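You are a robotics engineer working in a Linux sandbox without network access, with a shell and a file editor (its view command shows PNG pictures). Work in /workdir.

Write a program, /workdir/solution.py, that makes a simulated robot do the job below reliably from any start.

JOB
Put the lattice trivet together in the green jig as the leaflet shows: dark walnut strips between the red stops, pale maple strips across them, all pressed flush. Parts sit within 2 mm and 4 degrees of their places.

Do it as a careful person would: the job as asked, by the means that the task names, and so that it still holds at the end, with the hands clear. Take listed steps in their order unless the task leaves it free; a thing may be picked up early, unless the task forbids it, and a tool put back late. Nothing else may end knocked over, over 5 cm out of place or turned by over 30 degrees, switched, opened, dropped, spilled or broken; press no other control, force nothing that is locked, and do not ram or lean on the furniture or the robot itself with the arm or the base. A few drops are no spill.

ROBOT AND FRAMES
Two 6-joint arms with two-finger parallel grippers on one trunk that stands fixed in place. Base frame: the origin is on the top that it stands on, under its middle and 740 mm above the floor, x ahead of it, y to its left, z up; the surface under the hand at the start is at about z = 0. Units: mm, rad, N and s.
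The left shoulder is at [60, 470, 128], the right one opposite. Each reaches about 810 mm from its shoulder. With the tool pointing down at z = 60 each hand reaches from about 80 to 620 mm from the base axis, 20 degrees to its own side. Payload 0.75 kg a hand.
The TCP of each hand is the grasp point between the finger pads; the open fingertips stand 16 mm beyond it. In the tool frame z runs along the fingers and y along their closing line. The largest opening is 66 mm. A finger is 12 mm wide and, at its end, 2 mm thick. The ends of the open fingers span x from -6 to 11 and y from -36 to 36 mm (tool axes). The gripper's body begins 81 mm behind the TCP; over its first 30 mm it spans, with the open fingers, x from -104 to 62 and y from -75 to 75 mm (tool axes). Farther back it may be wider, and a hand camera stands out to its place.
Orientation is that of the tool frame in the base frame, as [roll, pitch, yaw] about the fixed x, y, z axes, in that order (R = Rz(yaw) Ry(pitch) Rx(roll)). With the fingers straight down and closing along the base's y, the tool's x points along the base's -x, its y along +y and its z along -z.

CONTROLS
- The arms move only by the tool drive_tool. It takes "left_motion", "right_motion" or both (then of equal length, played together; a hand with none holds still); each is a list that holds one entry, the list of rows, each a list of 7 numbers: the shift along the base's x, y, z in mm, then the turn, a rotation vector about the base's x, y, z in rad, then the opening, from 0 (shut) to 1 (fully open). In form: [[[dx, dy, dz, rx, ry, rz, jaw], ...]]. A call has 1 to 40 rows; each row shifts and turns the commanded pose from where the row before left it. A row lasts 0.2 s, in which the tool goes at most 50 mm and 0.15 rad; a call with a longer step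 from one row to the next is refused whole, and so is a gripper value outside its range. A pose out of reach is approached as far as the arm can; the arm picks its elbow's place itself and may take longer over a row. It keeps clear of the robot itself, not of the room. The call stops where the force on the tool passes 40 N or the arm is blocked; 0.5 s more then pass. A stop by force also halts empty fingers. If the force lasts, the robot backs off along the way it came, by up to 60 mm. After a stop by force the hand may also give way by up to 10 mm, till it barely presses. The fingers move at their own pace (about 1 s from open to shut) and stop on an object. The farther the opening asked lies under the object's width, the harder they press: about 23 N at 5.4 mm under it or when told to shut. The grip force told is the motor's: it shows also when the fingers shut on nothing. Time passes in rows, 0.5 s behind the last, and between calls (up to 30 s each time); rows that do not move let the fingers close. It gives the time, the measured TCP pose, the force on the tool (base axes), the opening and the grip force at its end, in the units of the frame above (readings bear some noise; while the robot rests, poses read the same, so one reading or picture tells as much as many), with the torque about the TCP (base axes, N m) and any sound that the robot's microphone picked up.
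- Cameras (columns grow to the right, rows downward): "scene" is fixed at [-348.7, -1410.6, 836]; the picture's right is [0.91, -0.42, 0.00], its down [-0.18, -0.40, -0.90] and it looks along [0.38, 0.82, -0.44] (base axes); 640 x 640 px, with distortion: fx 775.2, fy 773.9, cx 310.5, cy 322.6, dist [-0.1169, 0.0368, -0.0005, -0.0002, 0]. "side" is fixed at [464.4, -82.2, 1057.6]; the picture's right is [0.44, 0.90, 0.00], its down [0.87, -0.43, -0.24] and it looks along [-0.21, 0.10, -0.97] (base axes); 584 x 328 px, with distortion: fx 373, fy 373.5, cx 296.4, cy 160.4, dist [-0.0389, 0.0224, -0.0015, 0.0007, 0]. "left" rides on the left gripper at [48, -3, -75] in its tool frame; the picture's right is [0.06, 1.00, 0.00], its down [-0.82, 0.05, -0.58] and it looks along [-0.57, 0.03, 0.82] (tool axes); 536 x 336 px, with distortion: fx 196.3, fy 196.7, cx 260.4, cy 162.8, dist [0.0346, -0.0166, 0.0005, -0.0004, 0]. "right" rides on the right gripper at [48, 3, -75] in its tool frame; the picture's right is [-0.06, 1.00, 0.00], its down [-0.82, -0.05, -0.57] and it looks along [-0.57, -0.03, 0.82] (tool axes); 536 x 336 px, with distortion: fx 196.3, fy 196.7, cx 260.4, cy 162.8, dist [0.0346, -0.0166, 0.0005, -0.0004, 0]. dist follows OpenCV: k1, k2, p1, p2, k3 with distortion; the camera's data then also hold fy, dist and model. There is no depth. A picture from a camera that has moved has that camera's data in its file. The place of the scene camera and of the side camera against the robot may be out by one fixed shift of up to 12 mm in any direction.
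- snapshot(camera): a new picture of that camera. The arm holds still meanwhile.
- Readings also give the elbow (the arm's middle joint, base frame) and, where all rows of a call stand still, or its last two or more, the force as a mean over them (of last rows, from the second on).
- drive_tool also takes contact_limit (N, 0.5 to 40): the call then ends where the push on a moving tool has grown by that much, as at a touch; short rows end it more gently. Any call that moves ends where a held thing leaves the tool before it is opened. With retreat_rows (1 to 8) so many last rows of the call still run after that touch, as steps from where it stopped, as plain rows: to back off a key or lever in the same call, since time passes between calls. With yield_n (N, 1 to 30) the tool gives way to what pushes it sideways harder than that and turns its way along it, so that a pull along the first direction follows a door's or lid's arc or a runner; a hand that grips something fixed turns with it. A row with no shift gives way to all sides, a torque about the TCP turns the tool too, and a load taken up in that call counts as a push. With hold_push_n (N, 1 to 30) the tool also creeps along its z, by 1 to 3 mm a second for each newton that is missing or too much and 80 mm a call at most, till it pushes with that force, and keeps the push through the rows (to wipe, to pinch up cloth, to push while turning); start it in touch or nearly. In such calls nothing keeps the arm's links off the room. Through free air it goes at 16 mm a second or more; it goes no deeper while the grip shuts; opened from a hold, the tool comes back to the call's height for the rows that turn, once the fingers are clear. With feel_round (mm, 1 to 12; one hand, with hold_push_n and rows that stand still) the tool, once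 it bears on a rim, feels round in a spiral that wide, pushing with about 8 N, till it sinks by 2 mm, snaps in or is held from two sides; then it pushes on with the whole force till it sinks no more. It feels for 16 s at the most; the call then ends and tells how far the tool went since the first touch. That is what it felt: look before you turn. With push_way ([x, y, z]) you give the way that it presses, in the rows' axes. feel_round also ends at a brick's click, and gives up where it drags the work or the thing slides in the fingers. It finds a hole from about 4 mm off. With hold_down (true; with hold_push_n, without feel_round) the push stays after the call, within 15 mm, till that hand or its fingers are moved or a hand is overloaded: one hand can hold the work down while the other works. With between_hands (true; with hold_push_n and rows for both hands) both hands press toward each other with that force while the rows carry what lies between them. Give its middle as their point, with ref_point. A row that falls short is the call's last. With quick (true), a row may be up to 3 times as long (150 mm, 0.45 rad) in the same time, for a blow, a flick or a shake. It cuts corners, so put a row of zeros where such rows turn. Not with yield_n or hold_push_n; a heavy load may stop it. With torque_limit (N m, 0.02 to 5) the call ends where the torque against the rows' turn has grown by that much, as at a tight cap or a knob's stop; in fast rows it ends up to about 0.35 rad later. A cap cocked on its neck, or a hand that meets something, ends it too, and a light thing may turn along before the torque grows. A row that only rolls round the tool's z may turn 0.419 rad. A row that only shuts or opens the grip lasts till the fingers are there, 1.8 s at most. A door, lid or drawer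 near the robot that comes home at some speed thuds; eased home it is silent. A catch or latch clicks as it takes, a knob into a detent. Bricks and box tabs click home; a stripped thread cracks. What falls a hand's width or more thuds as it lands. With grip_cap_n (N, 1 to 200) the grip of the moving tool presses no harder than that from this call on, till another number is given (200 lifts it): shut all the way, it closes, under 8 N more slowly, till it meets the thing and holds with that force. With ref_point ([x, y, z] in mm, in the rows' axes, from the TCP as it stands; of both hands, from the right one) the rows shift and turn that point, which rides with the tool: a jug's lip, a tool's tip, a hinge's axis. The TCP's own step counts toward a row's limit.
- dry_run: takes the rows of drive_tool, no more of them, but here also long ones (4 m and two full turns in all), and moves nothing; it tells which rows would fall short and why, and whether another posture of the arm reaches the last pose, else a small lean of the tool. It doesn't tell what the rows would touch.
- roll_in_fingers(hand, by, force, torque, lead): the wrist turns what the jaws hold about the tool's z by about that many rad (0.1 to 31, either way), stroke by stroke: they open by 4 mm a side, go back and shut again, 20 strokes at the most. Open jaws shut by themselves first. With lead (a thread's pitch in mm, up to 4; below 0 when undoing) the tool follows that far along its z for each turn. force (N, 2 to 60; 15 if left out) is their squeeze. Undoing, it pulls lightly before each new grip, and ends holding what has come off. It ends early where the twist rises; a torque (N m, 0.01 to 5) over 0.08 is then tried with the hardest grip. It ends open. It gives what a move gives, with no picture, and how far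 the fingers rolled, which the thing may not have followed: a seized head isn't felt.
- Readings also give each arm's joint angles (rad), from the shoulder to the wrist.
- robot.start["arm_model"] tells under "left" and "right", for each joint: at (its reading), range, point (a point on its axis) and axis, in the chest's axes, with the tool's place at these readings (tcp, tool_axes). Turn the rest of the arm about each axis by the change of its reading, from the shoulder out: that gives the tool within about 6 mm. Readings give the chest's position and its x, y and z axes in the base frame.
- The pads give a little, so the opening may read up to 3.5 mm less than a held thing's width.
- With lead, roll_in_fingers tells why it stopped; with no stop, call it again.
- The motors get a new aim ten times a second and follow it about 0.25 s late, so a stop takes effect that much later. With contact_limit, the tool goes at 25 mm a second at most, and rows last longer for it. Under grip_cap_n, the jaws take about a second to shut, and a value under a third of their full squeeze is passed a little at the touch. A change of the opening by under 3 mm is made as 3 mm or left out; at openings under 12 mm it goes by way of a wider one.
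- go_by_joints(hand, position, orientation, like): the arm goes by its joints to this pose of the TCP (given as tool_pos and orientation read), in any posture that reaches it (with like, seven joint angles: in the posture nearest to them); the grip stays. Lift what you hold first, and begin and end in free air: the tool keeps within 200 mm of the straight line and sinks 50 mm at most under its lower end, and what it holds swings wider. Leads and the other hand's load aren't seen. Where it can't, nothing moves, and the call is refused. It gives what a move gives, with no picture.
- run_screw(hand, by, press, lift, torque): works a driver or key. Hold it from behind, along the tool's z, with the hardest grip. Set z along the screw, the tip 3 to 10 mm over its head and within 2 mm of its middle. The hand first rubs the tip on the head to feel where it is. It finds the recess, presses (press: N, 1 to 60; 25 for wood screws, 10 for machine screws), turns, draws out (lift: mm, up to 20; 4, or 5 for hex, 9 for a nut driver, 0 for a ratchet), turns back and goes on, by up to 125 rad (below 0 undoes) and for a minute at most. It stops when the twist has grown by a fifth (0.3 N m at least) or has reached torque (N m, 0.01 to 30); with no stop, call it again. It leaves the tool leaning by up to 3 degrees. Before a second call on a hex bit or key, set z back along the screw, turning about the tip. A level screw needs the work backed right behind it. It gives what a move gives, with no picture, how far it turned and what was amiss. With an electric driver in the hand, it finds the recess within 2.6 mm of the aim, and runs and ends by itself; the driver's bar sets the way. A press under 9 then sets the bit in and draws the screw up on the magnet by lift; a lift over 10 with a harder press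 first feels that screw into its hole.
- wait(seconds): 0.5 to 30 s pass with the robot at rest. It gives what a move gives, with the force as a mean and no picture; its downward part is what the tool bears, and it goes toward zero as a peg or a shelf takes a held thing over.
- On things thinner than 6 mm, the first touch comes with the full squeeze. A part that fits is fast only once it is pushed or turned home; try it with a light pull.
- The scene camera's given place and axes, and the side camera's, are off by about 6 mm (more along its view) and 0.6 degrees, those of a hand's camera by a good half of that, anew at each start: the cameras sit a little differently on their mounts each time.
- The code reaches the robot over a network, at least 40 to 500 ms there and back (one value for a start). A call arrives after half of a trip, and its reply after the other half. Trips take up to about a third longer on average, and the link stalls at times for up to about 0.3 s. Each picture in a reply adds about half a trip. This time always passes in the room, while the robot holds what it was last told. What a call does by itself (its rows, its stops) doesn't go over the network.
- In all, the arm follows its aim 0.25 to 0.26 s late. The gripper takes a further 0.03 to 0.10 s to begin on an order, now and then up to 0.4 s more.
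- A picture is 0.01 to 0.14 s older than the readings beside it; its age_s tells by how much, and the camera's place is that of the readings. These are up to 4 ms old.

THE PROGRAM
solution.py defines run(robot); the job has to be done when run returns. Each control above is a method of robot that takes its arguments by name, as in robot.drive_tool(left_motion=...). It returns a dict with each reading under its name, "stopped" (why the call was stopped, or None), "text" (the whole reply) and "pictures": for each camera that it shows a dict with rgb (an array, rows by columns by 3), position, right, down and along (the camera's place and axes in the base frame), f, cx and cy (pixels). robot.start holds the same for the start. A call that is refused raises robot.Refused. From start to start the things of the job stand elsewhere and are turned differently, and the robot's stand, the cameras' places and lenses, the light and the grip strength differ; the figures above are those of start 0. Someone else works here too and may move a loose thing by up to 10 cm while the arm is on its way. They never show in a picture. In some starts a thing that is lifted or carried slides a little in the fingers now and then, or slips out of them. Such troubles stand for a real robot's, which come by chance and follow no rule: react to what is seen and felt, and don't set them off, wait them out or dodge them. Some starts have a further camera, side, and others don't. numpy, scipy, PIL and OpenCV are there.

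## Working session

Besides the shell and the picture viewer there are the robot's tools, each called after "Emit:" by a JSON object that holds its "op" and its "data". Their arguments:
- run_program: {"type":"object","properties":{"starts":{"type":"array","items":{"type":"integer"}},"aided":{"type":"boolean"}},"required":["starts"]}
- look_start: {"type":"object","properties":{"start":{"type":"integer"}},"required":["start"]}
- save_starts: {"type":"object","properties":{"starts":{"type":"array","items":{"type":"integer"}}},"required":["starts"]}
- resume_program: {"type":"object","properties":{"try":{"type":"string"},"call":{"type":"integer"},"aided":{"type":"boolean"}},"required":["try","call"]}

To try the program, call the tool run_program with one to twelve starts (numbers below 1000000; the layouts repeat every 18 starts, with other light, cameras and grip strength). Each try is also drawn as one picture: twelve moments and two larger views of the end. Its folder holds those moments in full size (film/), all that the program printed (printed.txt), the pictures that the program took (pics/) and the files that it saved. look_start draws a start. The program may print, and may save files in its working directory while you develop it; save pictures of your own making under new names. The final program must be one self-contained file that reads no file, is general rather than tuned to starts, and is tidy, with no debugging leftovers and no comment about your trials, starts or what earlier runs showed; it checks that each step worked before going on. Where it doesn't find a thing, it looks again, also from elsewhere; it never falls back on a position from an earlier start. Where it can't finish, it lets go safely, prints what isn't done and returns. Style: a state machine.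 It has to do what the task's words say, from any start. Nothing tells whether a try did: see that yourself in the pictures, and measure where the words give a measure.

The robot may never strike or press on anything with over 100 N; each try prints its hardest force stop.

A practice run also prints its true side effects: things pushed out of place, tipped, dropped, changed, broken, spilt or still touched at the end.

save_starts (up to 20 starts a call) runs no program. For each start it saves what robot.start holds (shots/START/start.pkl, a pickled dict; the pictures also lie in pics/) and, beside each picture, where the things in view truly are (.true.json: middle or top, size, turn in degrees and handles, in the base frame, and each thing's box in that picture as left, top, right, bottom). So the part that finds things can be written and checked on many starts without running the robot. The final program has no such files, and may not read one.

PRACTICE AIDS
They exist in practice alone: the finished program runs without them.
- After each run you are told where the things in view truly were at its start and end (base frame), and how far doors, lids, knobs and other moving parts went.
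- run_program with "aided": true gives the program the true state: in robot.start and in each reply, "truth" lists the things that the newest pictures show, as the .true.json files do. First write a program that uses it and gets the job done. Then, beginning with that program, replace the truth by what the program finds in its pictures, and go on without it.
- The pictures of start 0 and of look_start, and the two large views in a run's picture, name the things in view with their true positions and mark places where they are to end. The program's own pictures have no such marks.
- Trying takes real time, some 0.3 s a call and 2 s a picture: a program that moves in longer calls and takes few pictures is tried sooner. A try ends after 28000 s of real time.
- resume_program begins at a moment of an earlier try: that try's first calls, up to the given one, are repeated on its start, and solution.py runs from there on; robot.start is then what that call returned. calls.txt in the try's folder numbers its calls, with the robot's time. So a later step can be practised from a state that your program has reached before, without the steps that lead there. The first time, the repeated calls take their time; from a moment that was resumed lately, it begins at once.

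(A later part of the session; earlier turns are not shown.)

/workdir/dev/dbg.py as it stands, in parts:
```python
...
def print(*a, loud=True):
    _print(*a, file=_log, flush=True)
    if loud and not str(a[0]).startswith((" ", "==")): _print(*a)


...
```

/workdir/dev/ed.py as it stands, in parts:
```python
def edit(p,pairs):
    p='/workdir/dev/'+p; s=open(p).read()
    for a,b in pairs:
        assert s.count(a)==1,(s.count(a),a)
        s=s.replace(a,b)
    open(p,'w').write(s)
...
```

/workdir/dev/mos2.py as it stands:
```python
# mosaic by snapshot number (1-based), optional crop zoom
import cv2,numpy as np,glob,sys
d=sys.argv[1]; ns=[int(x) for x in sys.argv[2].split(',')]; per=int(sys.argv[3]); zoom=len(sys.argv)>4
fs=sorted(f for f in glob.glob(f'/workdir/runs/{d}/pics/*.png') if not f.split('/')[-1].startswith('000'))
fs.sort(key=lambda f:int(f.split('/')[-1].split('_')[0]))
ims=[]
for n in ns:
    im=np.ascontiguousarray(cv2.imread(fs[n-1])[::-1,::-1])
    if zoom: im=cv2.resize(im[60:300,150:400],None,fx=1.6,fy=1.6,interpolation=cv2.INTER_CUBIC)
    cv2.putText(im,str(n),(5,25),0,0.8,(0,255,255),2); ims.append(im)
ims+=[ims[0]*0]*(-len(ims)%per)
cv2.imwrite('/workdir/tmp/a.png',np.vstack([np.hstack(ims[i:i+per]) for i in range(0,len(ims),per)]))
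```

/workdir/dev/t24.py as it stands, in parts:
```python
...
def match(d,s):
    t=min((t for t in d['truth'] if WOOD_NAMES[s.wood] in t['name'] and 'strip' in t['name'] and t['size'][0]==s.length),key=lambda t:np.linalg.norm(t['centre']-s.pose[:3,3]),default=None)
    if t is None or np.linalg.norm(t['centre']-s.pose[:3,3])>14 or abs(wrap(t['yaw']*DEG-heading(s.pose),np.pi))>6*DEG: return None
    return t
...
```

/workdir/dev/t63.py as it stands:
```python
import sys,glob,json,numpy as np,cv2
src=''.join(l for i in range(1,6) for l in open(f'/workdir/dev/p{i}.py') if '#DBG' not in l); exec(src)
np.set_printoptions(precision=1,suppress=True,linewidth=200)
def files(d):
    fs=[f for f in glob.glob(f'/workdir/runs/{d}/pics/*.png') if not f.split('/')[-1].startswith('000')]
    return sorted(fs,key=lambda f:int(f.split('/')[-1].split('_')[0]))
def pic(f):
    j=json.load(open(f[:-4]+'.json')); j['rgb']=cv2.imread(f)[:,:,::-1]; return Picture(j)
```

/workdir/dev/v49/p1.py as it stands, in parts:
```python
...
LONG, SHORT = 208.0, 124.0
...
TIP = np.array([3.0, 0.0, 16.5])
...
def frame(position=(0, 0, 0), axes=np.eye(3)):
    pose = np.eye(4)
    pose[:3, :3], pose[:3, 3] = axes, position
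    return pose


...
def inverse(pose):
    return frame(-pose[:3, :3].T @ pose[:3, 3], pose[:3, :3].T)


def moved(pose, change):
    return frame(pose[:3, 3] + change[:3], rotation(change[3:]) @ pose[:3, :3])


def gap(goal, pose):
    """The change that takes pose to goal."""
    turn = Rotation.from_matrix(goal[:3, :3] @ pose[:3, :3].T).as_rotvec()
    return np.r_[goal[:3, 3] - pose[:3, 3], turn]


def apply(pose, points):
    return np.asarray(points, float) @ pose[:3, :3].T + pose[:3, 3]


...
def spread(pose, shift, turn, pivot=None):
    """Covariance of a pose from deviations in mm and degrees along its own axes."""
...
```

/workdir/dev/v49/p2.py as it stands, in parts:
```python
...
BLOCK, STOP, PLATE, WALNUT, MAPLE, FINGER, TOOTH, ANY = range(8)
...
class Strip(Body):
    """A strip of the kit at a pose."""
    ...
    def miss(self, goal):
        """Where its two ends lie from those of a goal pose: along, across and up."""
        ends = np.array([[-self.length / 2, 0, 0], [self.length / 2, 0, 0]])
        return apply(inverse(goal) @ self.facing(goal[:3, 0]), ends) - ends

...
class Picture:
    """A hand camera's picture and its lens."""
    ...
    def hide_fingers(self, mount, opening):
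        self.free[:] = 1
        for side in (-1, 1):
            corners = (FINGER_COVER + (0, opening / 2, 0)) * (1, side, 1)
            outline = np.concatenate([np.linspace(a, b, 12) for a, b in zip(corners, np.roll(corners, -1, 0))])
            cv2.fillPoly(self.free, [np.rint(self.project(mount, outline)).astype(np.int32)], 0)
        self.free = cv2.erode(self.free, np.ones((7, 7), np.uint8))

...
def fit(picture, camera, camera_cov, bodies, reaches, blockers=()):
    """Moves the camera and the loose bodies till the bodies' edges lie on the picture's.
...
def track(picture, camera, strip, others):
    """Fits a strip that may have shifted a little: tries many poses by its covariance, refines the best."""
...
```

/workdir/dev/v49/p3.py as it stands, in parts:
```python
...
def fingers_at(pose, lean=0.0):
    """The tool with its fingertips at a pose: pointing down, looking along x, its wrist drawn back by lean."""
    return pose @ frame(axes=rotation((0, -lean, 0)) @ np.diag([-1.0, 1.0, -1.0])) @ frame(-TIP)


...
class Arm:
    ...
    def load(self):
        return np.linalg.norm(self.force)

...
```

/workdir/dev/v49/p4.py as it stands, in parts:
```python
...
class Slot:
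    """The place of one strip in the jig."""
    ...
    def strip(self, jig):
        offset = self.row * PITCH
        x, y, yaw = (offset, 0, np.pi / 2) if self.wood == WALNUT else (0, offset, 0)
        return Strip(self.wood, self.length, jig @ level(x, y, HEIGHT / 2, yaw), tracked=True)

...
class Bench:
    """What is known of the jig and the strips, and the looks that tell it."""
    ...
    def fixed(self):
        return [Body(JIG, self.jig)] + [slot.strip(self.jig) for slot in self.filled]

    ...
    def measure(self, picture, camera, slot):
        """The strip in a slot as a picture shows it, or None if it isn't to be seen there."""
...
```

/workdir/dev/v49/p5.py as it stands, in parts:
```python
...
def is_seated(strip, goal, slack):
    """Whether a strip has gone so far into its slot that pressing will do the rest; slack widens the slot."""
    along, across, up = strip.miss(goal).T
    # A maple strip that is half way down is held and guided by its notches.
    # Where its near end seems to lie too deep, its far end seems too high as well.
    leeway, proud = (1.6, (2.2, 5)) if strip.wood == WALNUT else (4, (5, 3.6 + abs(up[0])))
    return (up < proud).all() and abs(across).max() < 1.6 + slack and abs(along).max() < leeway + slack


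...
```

```bash
cd /workdir; python - <<'E'
exec(open('/workdir/dev/t63.py').read())
import pickle
fs=files('049_start506')
ds=[pickle.load(open(f,'rb')) for f in sorted(glob.glob('/workdir/runs/050_start506/d*held.pkl'))]
M={}
for h in ('left','right'):
    d=[x for x in ds if h in x['data']][-2]; M[h]=inverse(d['tool'])@d['camera'],gap(d['camera'],Picture(d['data'][h]).read_pose)
jig=ds[0]['bodies'][0][2]
b=Bench([]); b.jig=jig; b.filled=[Slot(WALNUT,r) for r in (0,1,-1,2,-2)]
for n in (80,81,93,94,95,96,97,131,132,133,134):
    h='left' if 'left' in fs[n-1] else 'right'; mount,err=M[h]
    p=pic(fs[n-1]); p.hide_fingers(mount,66); cam=moved(p.read_pose,err); bodies=b.fixed()
    cam=fit(p,cam,spread(cam,6,2),bodies,(12,9,7,5,3,2.5))
    print(n,h,round(bodies[0].support,2),bodies[0].shown,[(r,s.miss(Slot(WALNUT,r).strip(jig).pose).ravel()) for r in (-2,2) for s in [b.measure(p,cam,Slot(WALNUT,r))] if s])
mount,err=M['right']
for n in range(135,148):
    if 'left' in fs[n-1]: continue
    p=pic(fs[n-1]); p.hide_fingers(mount,13.2); cam=moved(p.read_pose,err); bodies=b.fixed()
    held=inverse(fingers_at(frame((-63,0,-3)))); s=Strip(MAPLE,LONG,cam@inverse(mount)@held)
    cam=fit(p,cam,spread(cam,4,1),bodies,(9,7,5,3,2.5),[s]); tool=cam@inverse(mount); pose=tool@held
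    t=track(p,cam,Strip(MAPLE,LONG,pose,spread(pose,(3,.6,1.5),(.7,2.5,.6),apply(tool,TIP))),bodies)
    print(n,'jig',round(bodies[0].support,2),bodies[0].shown,'strip',round(t.support,2),t.miss(Slot(MAPLE,-1).strip(jig).pose).ravel(),'inhand',gap(inverse(tool)@t.pose,held)*[1,1,1,57,57,57])
E
python dev/mos2.py 049_start506 130,131,137,138,139,140,141,142,143,144,147,148 4 z
```

```text
80 left 0.95 429 []
81 left 0.97 354 [(-2, array([ 0. , -0.3, -0.5,  0. , -0.5, -1. ])), (2, array([ 0.2,  0. , -0.2,  0.2, -0.1, -0.4]))]
93 right 0.95 430 []
94 right 0.99 355 [(2, array([-0.2,  0.2, -0.4, -0.2,  0.2, -0.8]))]
95 right 0.98 418 [(-2, array([-0.2, -0.3, -2.6, -0.2,  0.1, -2.3])), (2, array([-0.1,  0.2, -0.3, -0.1,  0.1, -0.7]))]
96 right 0.97 342 [(-2, array([-0.4,  0.8, -1.2, -0.5,  4.1,  0.3])), (2, array([-0. ,  0.3, -0.1, -0. ,  0.4, -0. ]))]
97 right 0.98 256 [(-2, array([-0.2,  0.9, -2.5, -0.2,  3.9,  0.5]))]
131 right 0.47 187 [(-2, array([-0.1,  0.1,  0.1, -0.1,  0.1, -0.3]))]
132 right 0.99 354 [(2, array([-0.3,  0.2, -0.3, -0.3,  0.3, -0.7]))]
133 right 0.95 437 []
134 right 0.99 350 [(-2, array([-0.1,  0. , -0.3, -0.1, -0.2, -0.2]))]
135 jig 0.92 204 strip 0.48 [ -18.  -124.7   68.1  -18.  -126.    66.7] inhand [-0.9 -2.7  3.9 -0.5  0.9  0.2]
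136 jig 0.93 69 strip 0.83 [   2.7 -123.6   10.2    1.2 -124.2  -14.7] inhand [-1.4 -1.7 11.1 -0.5  5.5  0. ]
137 jig 0.98 132 strip 0.89 [  4.7 -95.7  47.5   4.7 -94.4  49. ] inhand [-0.   0.1 -0.  -0.8 -0.9 -0.1]
138 jig 0.97 131 strip 1.0 [ 6.4 -1.4 28.4  6.4 -0.3 26.9] inhand [ 0.1  0.1 -0.4 -0.9 -0.8 -0.1]
139 jig 0.99 96 strip 0.95 [-0.1  0.1  0.3 -0.2  0.3  6.3] inhand [ 0.2  0.2 -5.3 -0.6 -2.6 -0.1]
140 jig 0.97 145 strip 0.98 [ 7.   0.9 30.7  6.9 -1.1 22.2] inhand [ 0.1 -0.1 -0.9 -0.7 -1.3 -0. ]
141 jig 0.99 93 strip 0.95 [-0.1 -0.   0.5 -0.2  0.2  6.5] inhand [ 0.2  0.3 -6.   0.1 -3.1 -0.3]
142 jig 0.9 205 strip 0.43 [125.4  -0.9  48.4 125.4   1.   47.1] inhand [ 1.2 -0.5  0.3 -0.5  0.1 -0.3]
143 jig 0.93 199 strip 0.48 [13.4 -0.9 58.1 12.6 -0.6 39.6] inhand [ 1.2 -0.2  7.  -1.   5.1 -0.2]
144 jig 0.89 226 strip 0.31 [ -54.8  -85.5   67.3 -261.5  122.    82.3] inhand [ 1.8 -1.  -4.  -0.3 -3.9  0.2]
145 jig 0.99 84 strip 0.6 [ -55.   -62.5   11.4 -261.4  145.1   23.7] inhand [ 0.7 -0.8 -5.5 -0.8 -3.7 -0. ]
146 jig 0.92 99 strip 0.92 [   2.6 -195.7   50.9    2.6 -195.5   50.4] inhand [-1.4 -0.4 -1.7 -0.8 -0.3  0.2]
147 jig 0.87 125 strip 1.0 [ 3.1 40.9 27.1  3.1 42.1 26.4] inhand [-1.2 -0.2 -0.7 -0.6 -0.5  0. ]
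```

View /workdir/tmp/a.png

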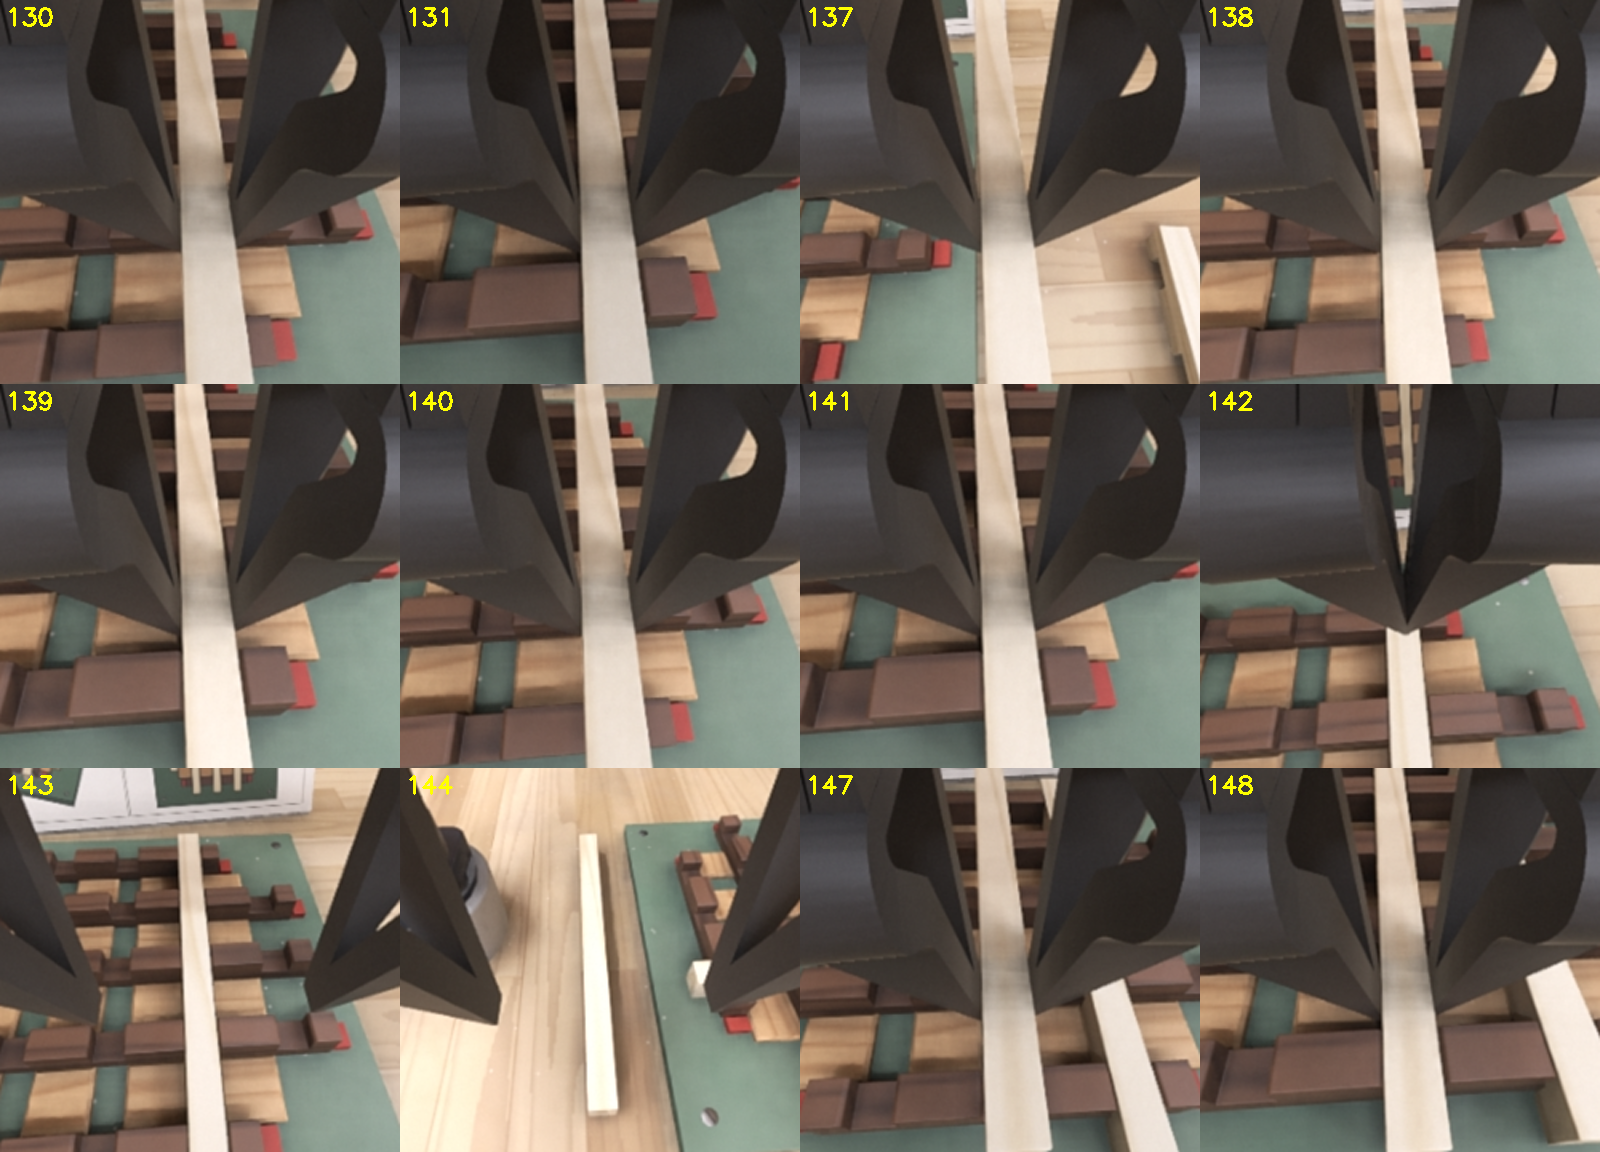

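```bash
cd /workdir; python - <<'E'
import re,glob,numpy as np
for f in sorted(glob.glob('/workdir/runs/0[2-5]*/log.txt')):
    if int(f.split('/')[-2][:3])<24: continue
    L=[l.rstrip() for l in open(f) if not l.startswith('      ')]
    for i,l in enumerate(L):
        m=re.match(r'\s+down 4 \[([^\]]*)\]',l)
        if m:
            v=[float(x) for x in m.group(1).split()]
            if L[i+1].split()[:2]==['==','PRESS'] and v[5]>5.3:
                out=[]
                for x in L[i+1:i+40]:
                    if 'pressed' in x: out.append('p'+re.search(r'\[([^\]]*)\]',x).group(1).split()[2])
                    elif 'check' in x and 'maple' in x and 'None' not in x: out.append('c'+'/'.join(np.array(re.search(r'\[([^\]]*)\]',x).group(1).split())[[2,5]]))
                    elif x[0] not in ' =': out.append(x[-22:])
                    elif '== GRIP' in x: break
                print(f.split('/')[-2],v[2],v[5],' '.join(out))
E
```

```text
034_start304 -1.7 6.7 p6.6 p6.4 1 is not in its place. p3.7 p3.4 p0.1 p-0.2 1 is not in its place.
034_start306 -1.4 6.9 p7.3 p7.1 1 is not in its place. p3.2 p2.8 p0.6 p0.5 1 is not in its place.
034_start306 -1.4 6.6 p6.9 p6.8 1 is not in its place. 2 is not in its place.
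034_start307 -1.4 5.8 p7.3 p7.3 1 is not in its place. p1.4 p1.4 p0.6 p-0. 1 is not in its place.
034_start307 -2.3 6.4 p7.4 p7.3 1 is not in its place. 2 is not in its place.
034_start308 -3.0 5.4 p-1. p-1.1 c-1.2/-0.
037_start308 -2.8 5.8 p-1. p-1.1 c-0.8/-0.5
048_start434 -2.9 5.6 p-0.1 p-0.2 c-1.3/-0.3
050_start504 -3.0 5.5 p0.4 p0.1 c-1.6/-0.2
```

```bash
cd /workdir; python - <<'E'
exec(open('/workdir/dev/ed.py').read())
edit('p5.py',[
('''    # A maple strip that is half way down is held and guided by its notches.
    # Where its near end seems to lie too deep, its far end seems too high as well.
    leeway, proud = (1.6, (2.2, 5)) if strip.wood == WALNUT else (4, (5, 3.6 + abs(up[0])))
''','''    # A maple strip that is half way down is held and guided by its notches, and would lift the walnut strips
    # if it were pulled out.  Where its near end seems to lie too deep, its far end seems too high as well.
    leeway, proud = (1.6, (2.2, 5)) if strip.wood == WALNUT else (4, (5, 4.8 + abs(up[0]) + 2 * slack))
''')])
E
dev/build.sh
```

```text
2044 ../solution.py
```

Emit:
{"op": "run_program", "data": {"starts": [441,442,443,444,445,446,447,448,449,450,451,452], "aided": true}}

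```text
start 441: the program ran to its end; ended at 859 s after 488 calls; force stops 0; side effects: none; picture: runs/051_start441/film.png
truly, at the start (base frame, mm): long walnut strip middle [359.0, 95.0, 9.0], turned -7.0 degrees; long walnut strip middle [290.0, 196.0, 9.0], turned -3.0 degrees; long walnut strip middle [345.0, 243.0, 9.0], turned 0.0 degrees; short walnut strip middle [335.0, 145.0, 9.0], turned 2.0 degrees; short walnut strip middle [425.0, 294.0, 9.0], turned 16.0 degrees; long maple strip middle [271.0, -217.0, 9.0], turned 0.0 degrees; long maple strip middle [342.0, -317.0, 9.0], turned -3.0 degrees; long maple strip middle [257.0, -397.0, 9.0], turned -4.0 degrees; short maple strip middle [349.0, -274.0, 9.0], turned -1.0 degrees; short maple strip middle [354.0, -471.0, 9.0], turned -167.0 degrees; leaflet middle [580.0, -114.0, 133.0], turned -89.0 degrees; buffing cloth middle [340.0, 465.0, 21.0], its own corners [[351.0, 462.0, 1.0], [363.0, 539.0, 1.0], [266.0, 479.0, 1.0], [305.0, 345.0, 10.0]], 19% lying open
truly, at the end (base frame, mm): long walnut strip middle [363.0, -70.0, 21.0], turned -90.0 degrees; long walnut strip middle [279.0, -70.0, 21.0], turned -90.0 degrees; long walnut strip middle [321.0, -70.0, 21.0], turned -90.0 degrees; short walnut strip middle [237.0, -70.0, 21.0], turned -90.0 degrees; short walnut strip middle [405.0, -70.0, 21.0], turned -90.0 degrees; long maple strip middle [321.0, -112.0, 21.0], turned 0.0 degrees; long maple strip middle [321.0, -70.0, 21.0], turned 0.0 degrees; long maple strip middle [321.0, -28.0, 21.0], turned 0.0 degrees; short maple strip middle [321.0, -154.0, 21.0], turned 0.0 degrees; short maple strip middle [321.0, 14.0, 21.0], turned -180.0 degrees;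 buffing cloth middle [340.0, 465.0, 21.0], its own corners [[351.0, 462.0, 1.0], [363.0, 539.0, 1.0], [266.0, 479.0, 1.0], [305.0, 345.0, 10.0]], 19% lying open; tread board middle [196.0, -786.0, 9.0], turned 0.0 degrees; cork rubbing block middle [466.0, 810.0, 25.0], turned -70.0 degrees
GRIP: the arm fell short of its aim
All ten strips lie flush in their places.

start 442: the program ran to its end; ended at 738 s after 532 calls; force stops 0; side effects: none; picture: runs/051_start442/film.png
truly, at the start (base frame, mm): long walnut strip middle [284.0, 46.0, 9.0], turned -4.0 degrees; long walnut strip middle [269.0, 130.0, 9.0], turned 1.0 degrees; long walnut strip middle [331.0, 174.0, 9.0], turned -1.0 degrees; short walnut strip middle [207.0, 89.0, 9.0], turned 6.0 degrees; short walnut strip middle [276.0, 259.0, 9.0], turned 13.0 degrees; long maple strip middle [274.0, -283.0, 9.0], turned -8.0 degrees; long maple strip middle [223.0, -377.0, 9.0], turned 2.0 degrees; long maple strip middle [317.0, -419.0, 9.0], turned -1.0 degrees; short maple strip middle [286.0, -339.0, 9.0], turned -3.0 degrees; short maple strip middle [301.0, -487.0, 9.0], turned -33.0 degrees; leaflet middle [517.0, -183.0, 133.0], turned -90.0 degrees; buffing cloth middle [290.0, 415.0, 21.0], its own corners [[301.0, 412.0, 1.0], [313.0, 489.0, 1.0], [216.0, 429.0, 1.0], [255.0, 295.0, 10.0]], 19% lying open
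truly, at the end (base frame, mm): long walnut strip middle [271.0, -120.0, 21.0], turned -90.0 degrees; long walnut strip middle [229.0, -120.0, 21.0], turned -90.0 degrees; long walnut strip middle [313.0, -120.0, 21.0], turned -90.0 degrees; short walnut strip middle [187.0, -120.0, 21.0], turned -90.0 degrees; short walnut strip middle [355.0, -120.0, 21.0], turned -90.0 degrees; long maple strip middle [271.0, -162.0, 21.0], turned 0.0 degrees; long maple strip middle [271.0, -78.0, 21.0], turned -180.0 degrees; long maple strip middle [271.0, -120.0, 21.0], turned 0.0 degrees; short maple strip middle [271.0, -204.0, 21.0], turned 0.0 degrees; short maple strip middle [270.0, -36.0, 21.0], turned 0.0 degrees; buffing cloth middle [290.0, 415.0, 21.0], its own corners [[301.0, 412.0, 1.0], [313.0, 489.0, 1.0], [216.0, 429.0, 1.0], [255.0, 295.0, 10.0]], 19% lying open; leaflet middle [517.0, -183.0, 133.0], turned -90.0 degrees; cork rubbing block middle [416.0, 760.0, 25.0], turned -70.0 degrees
The strip no longer lies as it did.
All ten strips lie flush in their places.

start 443: the program ran to its end; ended at 663 s after 452 calls; force stops 0; side effects: none; picture: runs/051_start443/film.png
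truly, at the start (base frame, mm): long walnut strip middle [298.0, 96.0, 9.0], turned -173.0 degrees; long walnut strip middle [286.0, 191.0, 9.0], turned 178.0 degrees; long walnut strip middle [363.0, 234.0, 9.0], turned 177.0 degrees; short walnut strip middle [296.0, 146.0, 9.0], turned 4.0 degrees; short walnut strip middle [391.0, 315.0, 9.0], turned 17.0 degrees; long maple strip middle [321.0, -236.0, 9.0], turned 0.0 degrees; long maple strip middle [212.0, -336.0, 9.0], turned 1.0 degrees; long maple strip middle [267.0, -405.0, 9.0], turned -17.0 degrees; short maple strip middle [228.0, -277.0, 9.0], turned 5.0 degrees; short maple strip middle [408.0, -511.0, 9.0], turned 152.0 degrees; leaflet middle [567.0, -61.0, 133.0], turned -89.0 degrees; buffing cloth middle [340.0, 465.0, 21.0], its own corners [[351.0, 462.0, 1.0], [363.0, 539.0, 1.0], [267.0, 479.0, 1.0], [305.0, 345.0, 10.0]], 19% lying open
truly, at the end (base frame, mm): long walnut strip middle [363.0, -70.0, 21.0], turned 90.0 degrees; long walnut strip middle [279.0, -70.0, 21.0], turned 90.0 degrees; long walnut strip middle [321.0, -70.0, 21.0], turned 90.0 degrees; short walnut strip middle [237.0, -70.0, 21.0], turned -90.0 degrees; short walnut strip middle [405.0, -70.0, 21.0], turned -90.0 degrees; long maple strip middle [321.0, -112.0, 21.0], turned 0.0 degrees; long maple strip middle [321.0, -70.0, 21.0], turned -180.0 degrees; long maple strip middle [321.0, -28.0, 21.0], turned -180.0 degrees; short maple strip middle [321.0, -154.0, 21.0], turned 0.0 degrees; short maple strip middle [321.0, 14.0, 21.0], turned 180.0 degrees; buffing cloth middle [340.0, 465.0, 21.0], its own corners [[351.0, 462.0, 1.0], [363.0, 539.0, 1.0], [267.0, 479.0, 1.0], [305.0, 345.0, 10.0]],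 19% lying open; tread board middle [196.0, -786.0, 9.0], turned -1.0 degrees; cork rubbing block middle [466.0, 810.0, 25.0], turned -70.0 degrees
CARRY: stopped in row 23 (right hand): the held thing left the tool; the commanded pose is now the measured one
All ten strips lie flush in their places.

start 444: the program ran to its end; ended at 560 s after 421 calls; force stops 0; side effects: none; picture: runs/051_start444/film.png
truly, at the start (base frame, mm): long walnut strip middle [315.0, 89.0, 9.0], turned -2.0 degrees; long walnut strip middle [233.0, 199.0, 9.0], turned 0.0 degrees; long walnut strip middle [302.0, 238.0, 9.0], turned 4.0 degrees; short walnut strip middle [305.0, 132.0, 9.0], turned -4.0 degrees; short walnut strip middle [399.0, 295.0, 9.0], turned 168.0 degrees; long maple strip middle [327.0, -241.0, 9.0], turned 6.0 degrees; long maple strip middle [348.0, -316.0, 9.0], turned 180.0 degrees; long maple strip middle [267.0, -374.0, 9.0], turned -8.0 degrees; short maple strip middle [300.0, -281.0, 9.0], turned -1.0 degrees; short maple strip middle [353.0, -464.0, 9.0], turned -42.0 degrees; leaflet middle [575.0, -37.0, 133.0], turned -89.0 degrees; buffing cloth middle [340.0, 465.0, 21.0], its own corners [[351.0, 462.0, 1.0], [363.0, 539.0, 1.0], [266.0, 479.0, 1.0], [305.0, 345.0, 10.0]], 19% lying open
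truly, at the end (base frame, mm): long walnut strip middle [363.0, -70.0, 21.0], turned -90.0 degrees; long walnut strip middle [279.0, -70.0, 21.0], turned -90.0 degrees; long walnut strip middle [321.0, -70.0, 21.0], turned -90.0 degrees; short walnut strip middle [237.0, -70.0, 21.0], turned -90.0 degrees; short walnut strip middle [405.0, -70.0, 21.0], turned 90.0 degrees; long maple strip middle [321.0, -112.0, 21.0], turned 0.0 degrees; long maple strip middle [321.0, -70.0, 21.0], turned 180.0 degrees; long maple strip middle [321.0, -28.0, 21.0], turned 0.0 degrees; short maple strip middle [321.0, -154.0, 21.0], turned 0.0 degrees; short maple strip middle [321.0, 14.0, 21.0], turned 0.0 degrees; buffing cloth middle [340.0, 465.0, 21.0], its own corners [[351.0, 462.0, 1.0], [363.0, 539.0, 1.0], [266.0, 479.0, 1.0], [305.0, 345.0, 10.0]], 19% lying open; tread board middle [196.0, -786.0, 9.0], turned 0.0 degrees
All ten strips lie flush in their places.

start 445: the program ran to its end; ended at 778 s after 516 calls; force stops 0; side effects: none; picture: runs/051_start445/film.png
truly, at the start (base frame, mm): long walnut strip middle [338.0, 143.0, 9.0], turned -8.0 degrees; long walnut strip middle [265.0, 232.0, 9.0], turned -4.0 degrees; long walnut strip middle [368.0, 283.0, 9.0], turned 5.0 degrees; short walnut strip middle [300.0, 191.0, 9.0], turned -1.0 degrees; short walnut strip middle [230.0, 362.0, 9.0], turned 32.0 degrees; long maple strip middle [316.0, -188.0, 9.0], turned 5.0 degrees; long maple strip middle [311.0, -278.0, 9.0], turned -5.0 degrees; long maple strip middle [302.0, -333.0, 9.0], turned 2.0 degrees; short maple strip middle [331.0, -235.0, 9.0], turned 3.0 degrees; short maple strip middle [315.0, -381.0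, 9.0], turned -15.0 degrees; leaflet middle [566.0, -76.0, 133.0], turned -88.0 degrees; buffing cloth middle [340.0, 515.0, 21.0], its own corners [[351.0, 512.0, 1.0], [363.0, 589.0, 1.0], [266.0, 529.0, 1.0], [305.0, 395.0, 10.0]], 19% lying open
truly, at the end (base frame, mm): long walnut strip middle [363.0, -19.0, 21.0], turned -90.0 degrees; long walnut strip middle [279.0, -19.0, 21.0], turned -90.0 degrees; long walnut strip middle [321.0, -19.0, 21.0], turned -90.0 degrees; short walnut strip middle [237.0, -20.0, 21.0], turned -90.0 degrees; short walnut strip middle [405.0, -20.0, 21.0], turned -90.0 degrees; long maple strip middle [321.0, -62.0, 21.0], turned 0.0 degrees; long maple strip middle [321.0, -20.0, 21.0], turned 0.0 degrees; long maple strip middle [321.0, 22.0, 21.0], turned 0.0 degrees; short maple strip middle [321.0, -104.0, 21.0], turned 0.0 degrees; short maple strip middle [321.0, 65.0, 21.0], turned -180.0 degrees; buffing cloth middle [340.0, 515.0, 21.0], its own corners [[351.0, 512.0, 1.0], [363.0, 589.0, 1.0], [266.0, 529.0, 1.0], [305.0, 395.0, 10.0]], 19% lying open; tread board middle [196.0, -736.0, 9.0], turned 0.0 degrees
The strip no longer lies as it did.
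The strip has shifted in the fingers.
All ten strips lie flush in their places.

start 446: the program ran to its end; ended at 761 s after 477 calls; force stops 0; side effects: none; picture: runs/051_start446/film.png
truly, at the start (base frame, mm): long walnut strip middle [195.0, 92.0, 9.0], turned 2.0 degrees; long walnut strip middle [342.0, 182.0, 9.0], turned -3.0 degrees; long walnut strip middle [289.0, 221.0, 9.0], turned 0.0 degrees; short walnut strip middle [222.0, 137.0, 9.0], turned -8.0 degrees; short walnut strip middle [250.0, 300.0, 9.0], turned 162.0 degrees; long maple strip middle [311.0, -228.0, 9.0], turned 0.0 degrees; long maple strip middle [232.0, -335.0, 9.0], turned -1.0 degrees; long maple strip middle [328.0, -403.0, 9.0], turned -2.0 degrees; short maple strip middle [317.0, -300.0, 9.0], turned 3.0 degrees; short maple strip middle [231.0, -520.0, 9.0], turned 77.0 degrees; leaflet middle [563.0, -172.0, 133.0], turned -89.0 degrees; buffing cloth middle [340.0, 465.0, 21.0], its own corners [[351.0, 462.0, 1.0], [363.0, 539.0, 1.0], [266.0, 479.0, 1.0], [305.0, 345.0, 10.0]], 19% lying open
truly, at the end (base frame, mm): long walnut strip middle [363.0, -70.0, 21.0], turned -90.0 degrees; long walnut strip middle [321.0, -70.0, 21.0], turned -90.0 degrees; long walnut strip middle [279.0, -70.0, 21.0], turned -90.0 degrees; short walnut strip middle [237.0, -70.0, 21.0], turned -90.0 degrees; short walnut strip middle [405.0, -70.0, 21.0], turned 90.0 degrees; long maple strip middle [321.0, -112.0, 21.0], turned 0.0 degrees; long maple strip middle [320.0, -28.0, 21.0], turned -180.0 degrees; long maple strip middle [321.0, -70.0, 21.0], turned 0.0 degrees; short maple strip middle [321.0, -154.0, 21.0], turned 0.0 degrees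; short maple strip middle [320.0, 14.0, 21.0], turned -180.0 degrees; buffing cloth middle [340.0, 465.0, 21.0], its own corners [[351.0, 462.0, 1.0], [363.0, 539.0, 1.0], [266.0, 479.0, 1.0], [305.0, 345.0, 10.0]], 19% lying open; leaflet middle [563.0, -172.0, 133.0], turned -89.0 degrees; tread board middle [196.0, -786.0, 9.0], turned 0.0 degrees
The strip no longer lies as it did.
All ten strips lie flush in their places.

start 447: the program ran to its end; ended at 603 s after 428 calls; force stops 0; side effects: none; picture: runs/051_start447/film.png
truly, at the start (base frame, mm): long walnut strip middle [189.0, 81.0, 9.0], turned 5.0 degrees; long walnut strip middle [234.0, 191.0, 9.0], turned 0.0 degrees; long walnut strip middle [219.0, 229.0, 9.0], turned 2.0 degrees; short walnut strip middle [278.0, 126.0, 9.0], turned 2.0 degrees; short walnut strip middle [300.0, 295.0, 9.0], turned 32.0 degrees; long maple strip middle [206.0, -222.0, 9.0], turned -2.0 degrees; long maple strip middle [175.0, -317.0, 9.0], turned -2.0 degrees; long maple strip middle [260.0, -355.0, 9.0], turned 0.0 degrees; short maple strip middle [326.0, -268.0, 9.0], turned 7.0 degrees; short maple strip middle [246.0, -446.0, 9.0], turned -114.0 degrees; leaflet middle [530.0, -94.0, 133.0], turned -90.0 degrees; buffing cloth middle [290.0, 465.0, 21.0], its own corners [[301.0, 462.0, 1.0], [313.0, 539.0, 1.0], [216.0, 479.0, 1.0], [255.0, 345.0, 10.0]], 19% lying open
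truly, at the end (base frame, mm): long walnut strip middle [313.0, -70.0, 21.0], turned -90.0 degrees; long walnut strip middle [229.0, -70.0, 21.0], turned -90.0 degrees; long walnut strip middle [271.0, -70.0, 21.0], turned -90.0 degrees; short walnut strip middle [187.0, -70.0, 21.0], turned -90.0 degrees; short walnut strip middle [355.0, -70.0, 21.0], turned -90.0 degrees; long maple strip middle [271.0, -112.0, 21.0], turned 0.0 degrees; long maple strip middle [271.0, -28.0, 21.0], turned 180.0 degrees; long maple strip middle [271.0, -70.0, 21.0], turned 0.0 degrees; short maple strip middle [271.0, -154.0, 21.0], turned 0.0 degrees; short maple strip middle [270.0, 14.0, 21.0], turned -180.0 degrees; buffing cloth middle [290.0, 465.0, 21.0], its own corners [[301.0, 462.0, 1.0], [313.0, 539.0, 1.0], [216.0, 479.0, 1.0], [255.0, 345.0, 10.0]], 19% lying open; tread board middle [146.0, -786.0, 9.0], turned 0.0 degrees; cork rubbing block middle [416.0, 810.0, 25.0], turned -70.0 degrees; leaflet middle [530.0, -94.0, 133.0], turned -90.0 degrees
CARRY: stopped in row 6 (right hand): the held thing left the tool; the commanded pose is now the measured one
All ten strips lie flush in their places.

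start 448: the program ran to its end; ended at 1026 s after 642 calls; force stops 0; side effects: none; picture: runs/051_start448/film.png
truly, at the start (base frame, mm): long walnut strip middle [317.0, 37.0, 9.0], turned 8.0 degrees; long walnut strip middle [380.0, 133.0, 9.0], turned 3.0 degrees; long walnut strip middle [355.0, 185.0, 9.0], turned -3.0 degrees; short walnut strip middle [292.0, 87.0, 9.0], turned 2.0 degrees; short walnut strip middle [284.0, 255.0, 9.0], turned 15.0 degrees; long maple strip middle [348.0, -288.0, 9.0], turned 1.0 degrees; long maple strip middle [475.0, -381.0, 9.0], turned 2.0 degrees; long maple strip middle [348.0, -434.0, 9.0], turned 11.0 degrees; short maple strip middle [303.0, -336.0, 9.0], turned -2.0 degrees; short maple strip middle [486.0, -545.0, 9.0], turned 7.0 degrees; leaflet middle [623.0, -54.0, 133.0], turned -92.0 degrees; buffing cloth middle [390.0, 415.0, 21.0], its own corners [[401.0, 412.0, 1.0], [413.0, 489.0, 1.0], [316.0, 429.0, 1.0], [355.0, 295.0, 10.0]], 19% lying open
truly, at the end (base frame, mm): long walnut strip middle [329.0, -120.0, 21.0], turned 90.0 degrees; long walnut strip middle [413.0, -120.0, 21.0], turned -90.0 degrees; long walnut strip middle [371.0, -120.0, 21.0], turned -90.0 degrees; short walnut strip middle [287.0, -120.0, 21.0], turned -90.0 degrees; short walnut strip middle [455.0, -120.0, 21.0], turned -90.0 degrees; long maple strip middle [371.0, -162.0, 21.0], turned 0.0 degrees; long maple strip middle [371.0, -78.0, 21.0], turned 0.0 degrees; long maple strip middle [371.0, -120.0, 21.0], turned 0.0 degrees; short maple strip middle [371.0, -204.0, 21.0], turned 0.0 degrees; short maple strip middle [370.0, -36.0, 21.0], turned 0.0 degrees; buffing cloth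 middle [390.0, 415.0, 21.0], its own corners [[401.0, 412.0, 1.0], [413.0, 489.0, 1.0], [316.0, 429.0, 1.0], [355.0, 295.0, 10.0]], 19% lying open; cork rubbing block middle [516.0, 760.0, 25.0], turned -70.0 degrees; tread board middle [246.0, -836.0, 9.0], turned 0.0 degrees
The strip has shifted in the fingers.
CARRY: stopped in row 7 (left hand): the held thing left the tool; the commanded pose is now the measured one
The strip has shifted in the fingers.
The strip has shifted in the fingers.
The strip has shifted in the fingers.
All ten strips lie flush in their places.

start 449: the program ran to its end; ended at 823 s after 501 calls; force stops 0; side effects: none; picture: runs/051_start449/film.png
truly, at the start (base frame, mm): long walnut strip middle [290.0, 150.0, 9.0], turned -5.0 degrees; long walnut strip middle [261.0, 229.0, 9.0], turned -3.0 degrees; long walnut strip middle [242.0, 275.0, 9.0], turned -6.0 degrees; short walnut strip middle [250.0, 191.0, 9.0], turned -1.0 degrees; short walnut strip middle [173.0, 376.0, 9.0], turned 7.0 degrees; long maple strip middle [249.0, -184.0, 9.0], turned 5.0 degrees; long maple strip middle [223.0, -268.0, 9.0], turned -1.0 degrees; long maple strip middle [268.0, -326.0, 9.0], turned -4.0 degrees; short maple strip middle [224.0, -226.0, 9.0], turned -1.0 degrees; short maple strip middle [295.0, -433.0, 9.0], turned 125.0 degrees; leaflet middle [520.0, -13.0, 133.0], turned -86.0 degrees; buffing cloth middle [290.0, 515.0, 21.0], its own corners [[301.0, 512.0, 1.0], [313.0, 589.0, 1.0], [217.0, 529.0, 1.0], [255.0, 395.0, 10.0]], 19% lying open
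truly, at the end (base frame, mm): long walnut strip middle [313.0, -20.0, 21.0], turned -90.0 degrees; long walnut strip middle [271.0, -20.0, 21.0], turned -90.0 degrees; long walnut strip middle [229.0, -20.0, 21.0], turned -90.0 degrees; short walnut strip middle [187.0, -20.0, 21.0], turned -90.0 degrees; short walnut strip middle [355.0, -20.0, 21.0], turned 90.0 degrees; long maple strip middle [271.0, -62.0, 21.0], turned 0.0 degrees; long maple strip middle [271.0, -20.0, 21.0], turned 0.0 degrees; long maple strip middle [271.0, 22.0, 21.0], turned 0.0 degrees; short maple strip middle [271.0, -104.0, 21.0], turned 0.0 degrees; short maple strip middle [271.0, 64.0, 21.0], turned 180.0 degrees; buffing cloth middle [290.0, 515.0, 21.0], its own corners [[301.0, 512.0, 1.0], [313.0, 589.0, 1.0], [217.0, 529.0, 1.0], [255.0, 395.0, 10.0]], 19% lying open; tread board middle [146.0, -736.0, 9.0], turned -1.0 degrees
The strip no longer lies as it did.
All ten strips lie flush in their places.

start 450: the program ran to its end; ended at 610 s after 424 calls; force stops 0; side effects: none; picture: runs/051_start450/film.png
truly, at the start (base frame, mm): long walnut strip middle [330.0, 139.0, 9.0], turned 0.0 degrees; long walnut strip middle [330.0, 231.0, 9.0], turned 5.0 degrees; long walnut strip middle [351.0, 292.0, 9.0], turned -1.0 degrees; short walnut strip middle [324.0, 174.0, 9.0], turned -3.0 degrees; short walnut strip middle [355.0, 354.0, 9.0], turned -9.0 degrees; long maple strip middle [328.0, -174.0, 9.0], turned 1.0 degrees; long maple strip middle [368.0, -265.0, 9.0], turned 5.0 degrees; long maple strip middle [314.0, -329.0, 9.0], turned 2.0 degrees; short maple strip middle [250.0, -223.0, 9.0], turned 180.0 degrees; short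 maple strip middle [253.0, -429.0, 9.0], turned 129.0 degrees; leaflet middle [616.0, 21.0, 133.0], turned -86.0 degrees; buffing cloth middle [390.0, 515.0, 21.0], its own corners [[401.0, 512.0, 1.0], [413.0, 589.0, 1.0], [317.0, 529.0, 1.0], [355.0, 395.0, 10.0]], 19% lying open
truly, at the end (base frame, mm): long walnut strip middle [413.0, -20.0, 21.0], turned -90.0 degrees; long walnut strip middle [329.0, -20.0, 21.0], turned -90.0 degrees; long walnut strip middle [371.0, -20.0, 21.0], turned -90.0 degrees; short walnut strip middle [286.0, -20.0, 21.0], turned -90.0 degrees; short walnut strip middle [455.0, -20.0, 21.0], turned -90.0 degrees; long maple strip middle [371.0, -62.0, 21.0], turned 0.0 degrees; long maple strip middle [371.0, -20.0, 21.0], turned 0.0 degrees; long maple strip middle [371.0, 22.0, 21.0], turned 0.0 degrees; short maple strip middle [371.0, -104.0, 21.0], turned -180.0 degrees; short maple strip middle [370.0, 65.0, 21.0], turned 0.0 degrees; buffing cloth middle [390.0, 515.0, 21.0], its own corners [[401.0, 512.0, 1.0], [413.0, 589.0, 1.0], [317.0, 529.0, 1.0], [355.0, 395.0, 10.0]], 19% lying open; tread board middle [246.0, -736.0, 9.0], turned -1.0 degrees
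All ten strips lie flush in their places.

start 451: the program ran to its end; ended at 1021 s after 629 calls; force stops 0; side effects: none; picture: runs/051_start451/film.png
truly, at the start (base frame, mm): long walnut strip middle [412.0, 144.0, 9.0], turned 1.0 degrees; long walnut strip middle [402.0, 230.0, 9.0], turned 2.0 degrees; long walnut strip middle [338.0, 289.0, 9.0], turned -2.0 degrees; short walnut strip middle [324.0, 179.0, 9.0], turned -2.0 degrees; short walnut strip middle [428.0, 343.0, 9.0], turned 11.0 degrees; long maple strip middle [231.0, -164.0, 9.0], turned -10.0 degrees; long maple strip middle [371.0, -288.0, 9.0], turned 0.0 degrees; long maple strip middle [359.0, -321.0, 9.0], turned 0.0 degrees; short maple strip middle [427.0, -186.0, 9.0], turned -11.0 degrees; short maple strip middle [269.0, -394.0, 9.0], turned 4.0 degrees; leaflet middle [631.0, -2.0, 133.0], turned -89.0 degrees; buffing cloth middle [390.0, 515.0, 21.0], its own corners [[401.0, 512.0, 1.0], [413.0, 589.0, 1.0], [316.0, 529.0, 1.0], [355.0, 395.0, 10.0]], 19% lying open
truly, at the end (base frame, mm): long walnut strip middle [413.0, -19.0, 21.0], turned -90.0 degrees; long walnut strip middle [371.0, -19.0, 21.0], turned -90.0 degrees; long walnut strip middle [329.0, -20.0, 21.0], turned -90.0 degrees; short walnut strip middle [287.0, -20.0, 21.0], turned -90.0 degrees; short walnut strip middle [455.0, -20.0, 21.0], turned -90.0 degrees; long maple strip middle [371.0, -20.0, 21.0], turned 0.0 degrees; long maple strip middle [371.0, -62.0, 21.0], turned 0.0 degrees; long maple strip middle [371.0, 22.0, 21.0], turned -180.0 degrees; short maple strip middle [371.0, -104.0, 21.0], turned 0.0 degrees; short maple strip middle [370.0, 65.0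, 21.0], turned -180.0 degrees; buffing cloth middle [390.0, 515.0, 21.0], its own corners [[401.0, 512.0, 1.0], [413.0, 589.0, 1.0], [316.0, 529.0, 1.0], [355.0, 395.0, 10.0]], 19% lying open; tread board middle [246.0, -736.0, 9.0], turned 0.0 degrees
CARRY: stopped in row 7 (left hand): the held thing left the tool; the commanded pose is now the measured one
The long maple strip in row -1 does not go in.
The short walnut strip in row -2 is not in its place.
The strip has shifted in the fingers.
The strip no longer lies as it did.
All ten strips lie flush in their places.

start 452: the program ran to its end; ended at 846 s after 477 calls; force stops 0; side effects: none; picture: runs/051_start452/film.png
truly, at the start (base frame, mm): long walnut strip middle [188.0, 138.0, 9.0], turned 10.0 degrees; long walnut strip middle [276.0, 240.0, 9.0], turned -5.0 degrees; long walnut strip middle [226.0, 282.0, 9.0], turned -1.0 degrees; short walnut strip middle [212.0, 198.0, 9.0], turned 1.0 degrees; short walnut strip middle [304.0, 324.0, 9.0], turned 11.0 degrees; long maple strip middle [143.0, -183.0, 9.0], turned -10.0 degrees; long maple strip middle [267.0, -279.0, 9.0], turned 0.0 degrees; long maple strip middle [208.0, -340.0, 9.0], turned 1.0 degrees; short maple strip middle [175.0, -237.0, 9.0], turned -6.0 degrees; short maple strip middle [340.0, -470.0, 9.0], turned -120.0 degrees; leaflet middle [517.0, 42.0, 133.0], turned -86.0 degrees; buffing cloth middle [290.0, 515.0, 21.0], its own corners [[301.0, 512.0, 1.0], [313.0, 589.0, 1.0], [216.0, 529.0, 1.0], [255.0, 395.0, 10.0]], 19% lying open
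truly, at the end (base frame, mm): long walnut strip middle [313.0, -20.0, 21.0], turned -90.0 degrees; long walnut strip middle [271.0, -20.0, 21.0], turned -90.0 degrees; long walnut strip middle [229.0, -20.0, 21.0], turned -90.0 degrees; short walnut strip middle [187.0, -20.0, 21.0], turned -90.0 degrees; short walnut strip middle [355.0, -20.0, 21.0], turned -90.0 degrees; long maple strip middle [271.0, -20.0, 21.0], turned 0.0 degrees; long maple strip middle [271.0, -62.0, 21.0], turned 0.0 degrees; long maple strip middle [271.0, 22.0, 21.0], turned -180.0 degrees; short maple strip middle [271.0, -104.0, 21.0], turned 0.0 degrees; short maple strip middle [271.0, 64.0, 21.0], turned 0.0 degrees; buffing cloth middle [290.0, 515.0, 21.0], its own corners [[301.0, 512.0, 1.0], [313.0, 589.0, 1.0], [216.0, 529.0, 1.0], [255.0, 395.0, 10.0]], 19% lying open; tread board middle [146.0, -736.0, 9.0], turned 0.0 degrees
CARRY: stopped in row 7 (left hand): the held thing left the tool; the commanded pose is now the measured one
The strip has shifted in the fingers.
All ten strips lie flush in their places.
```

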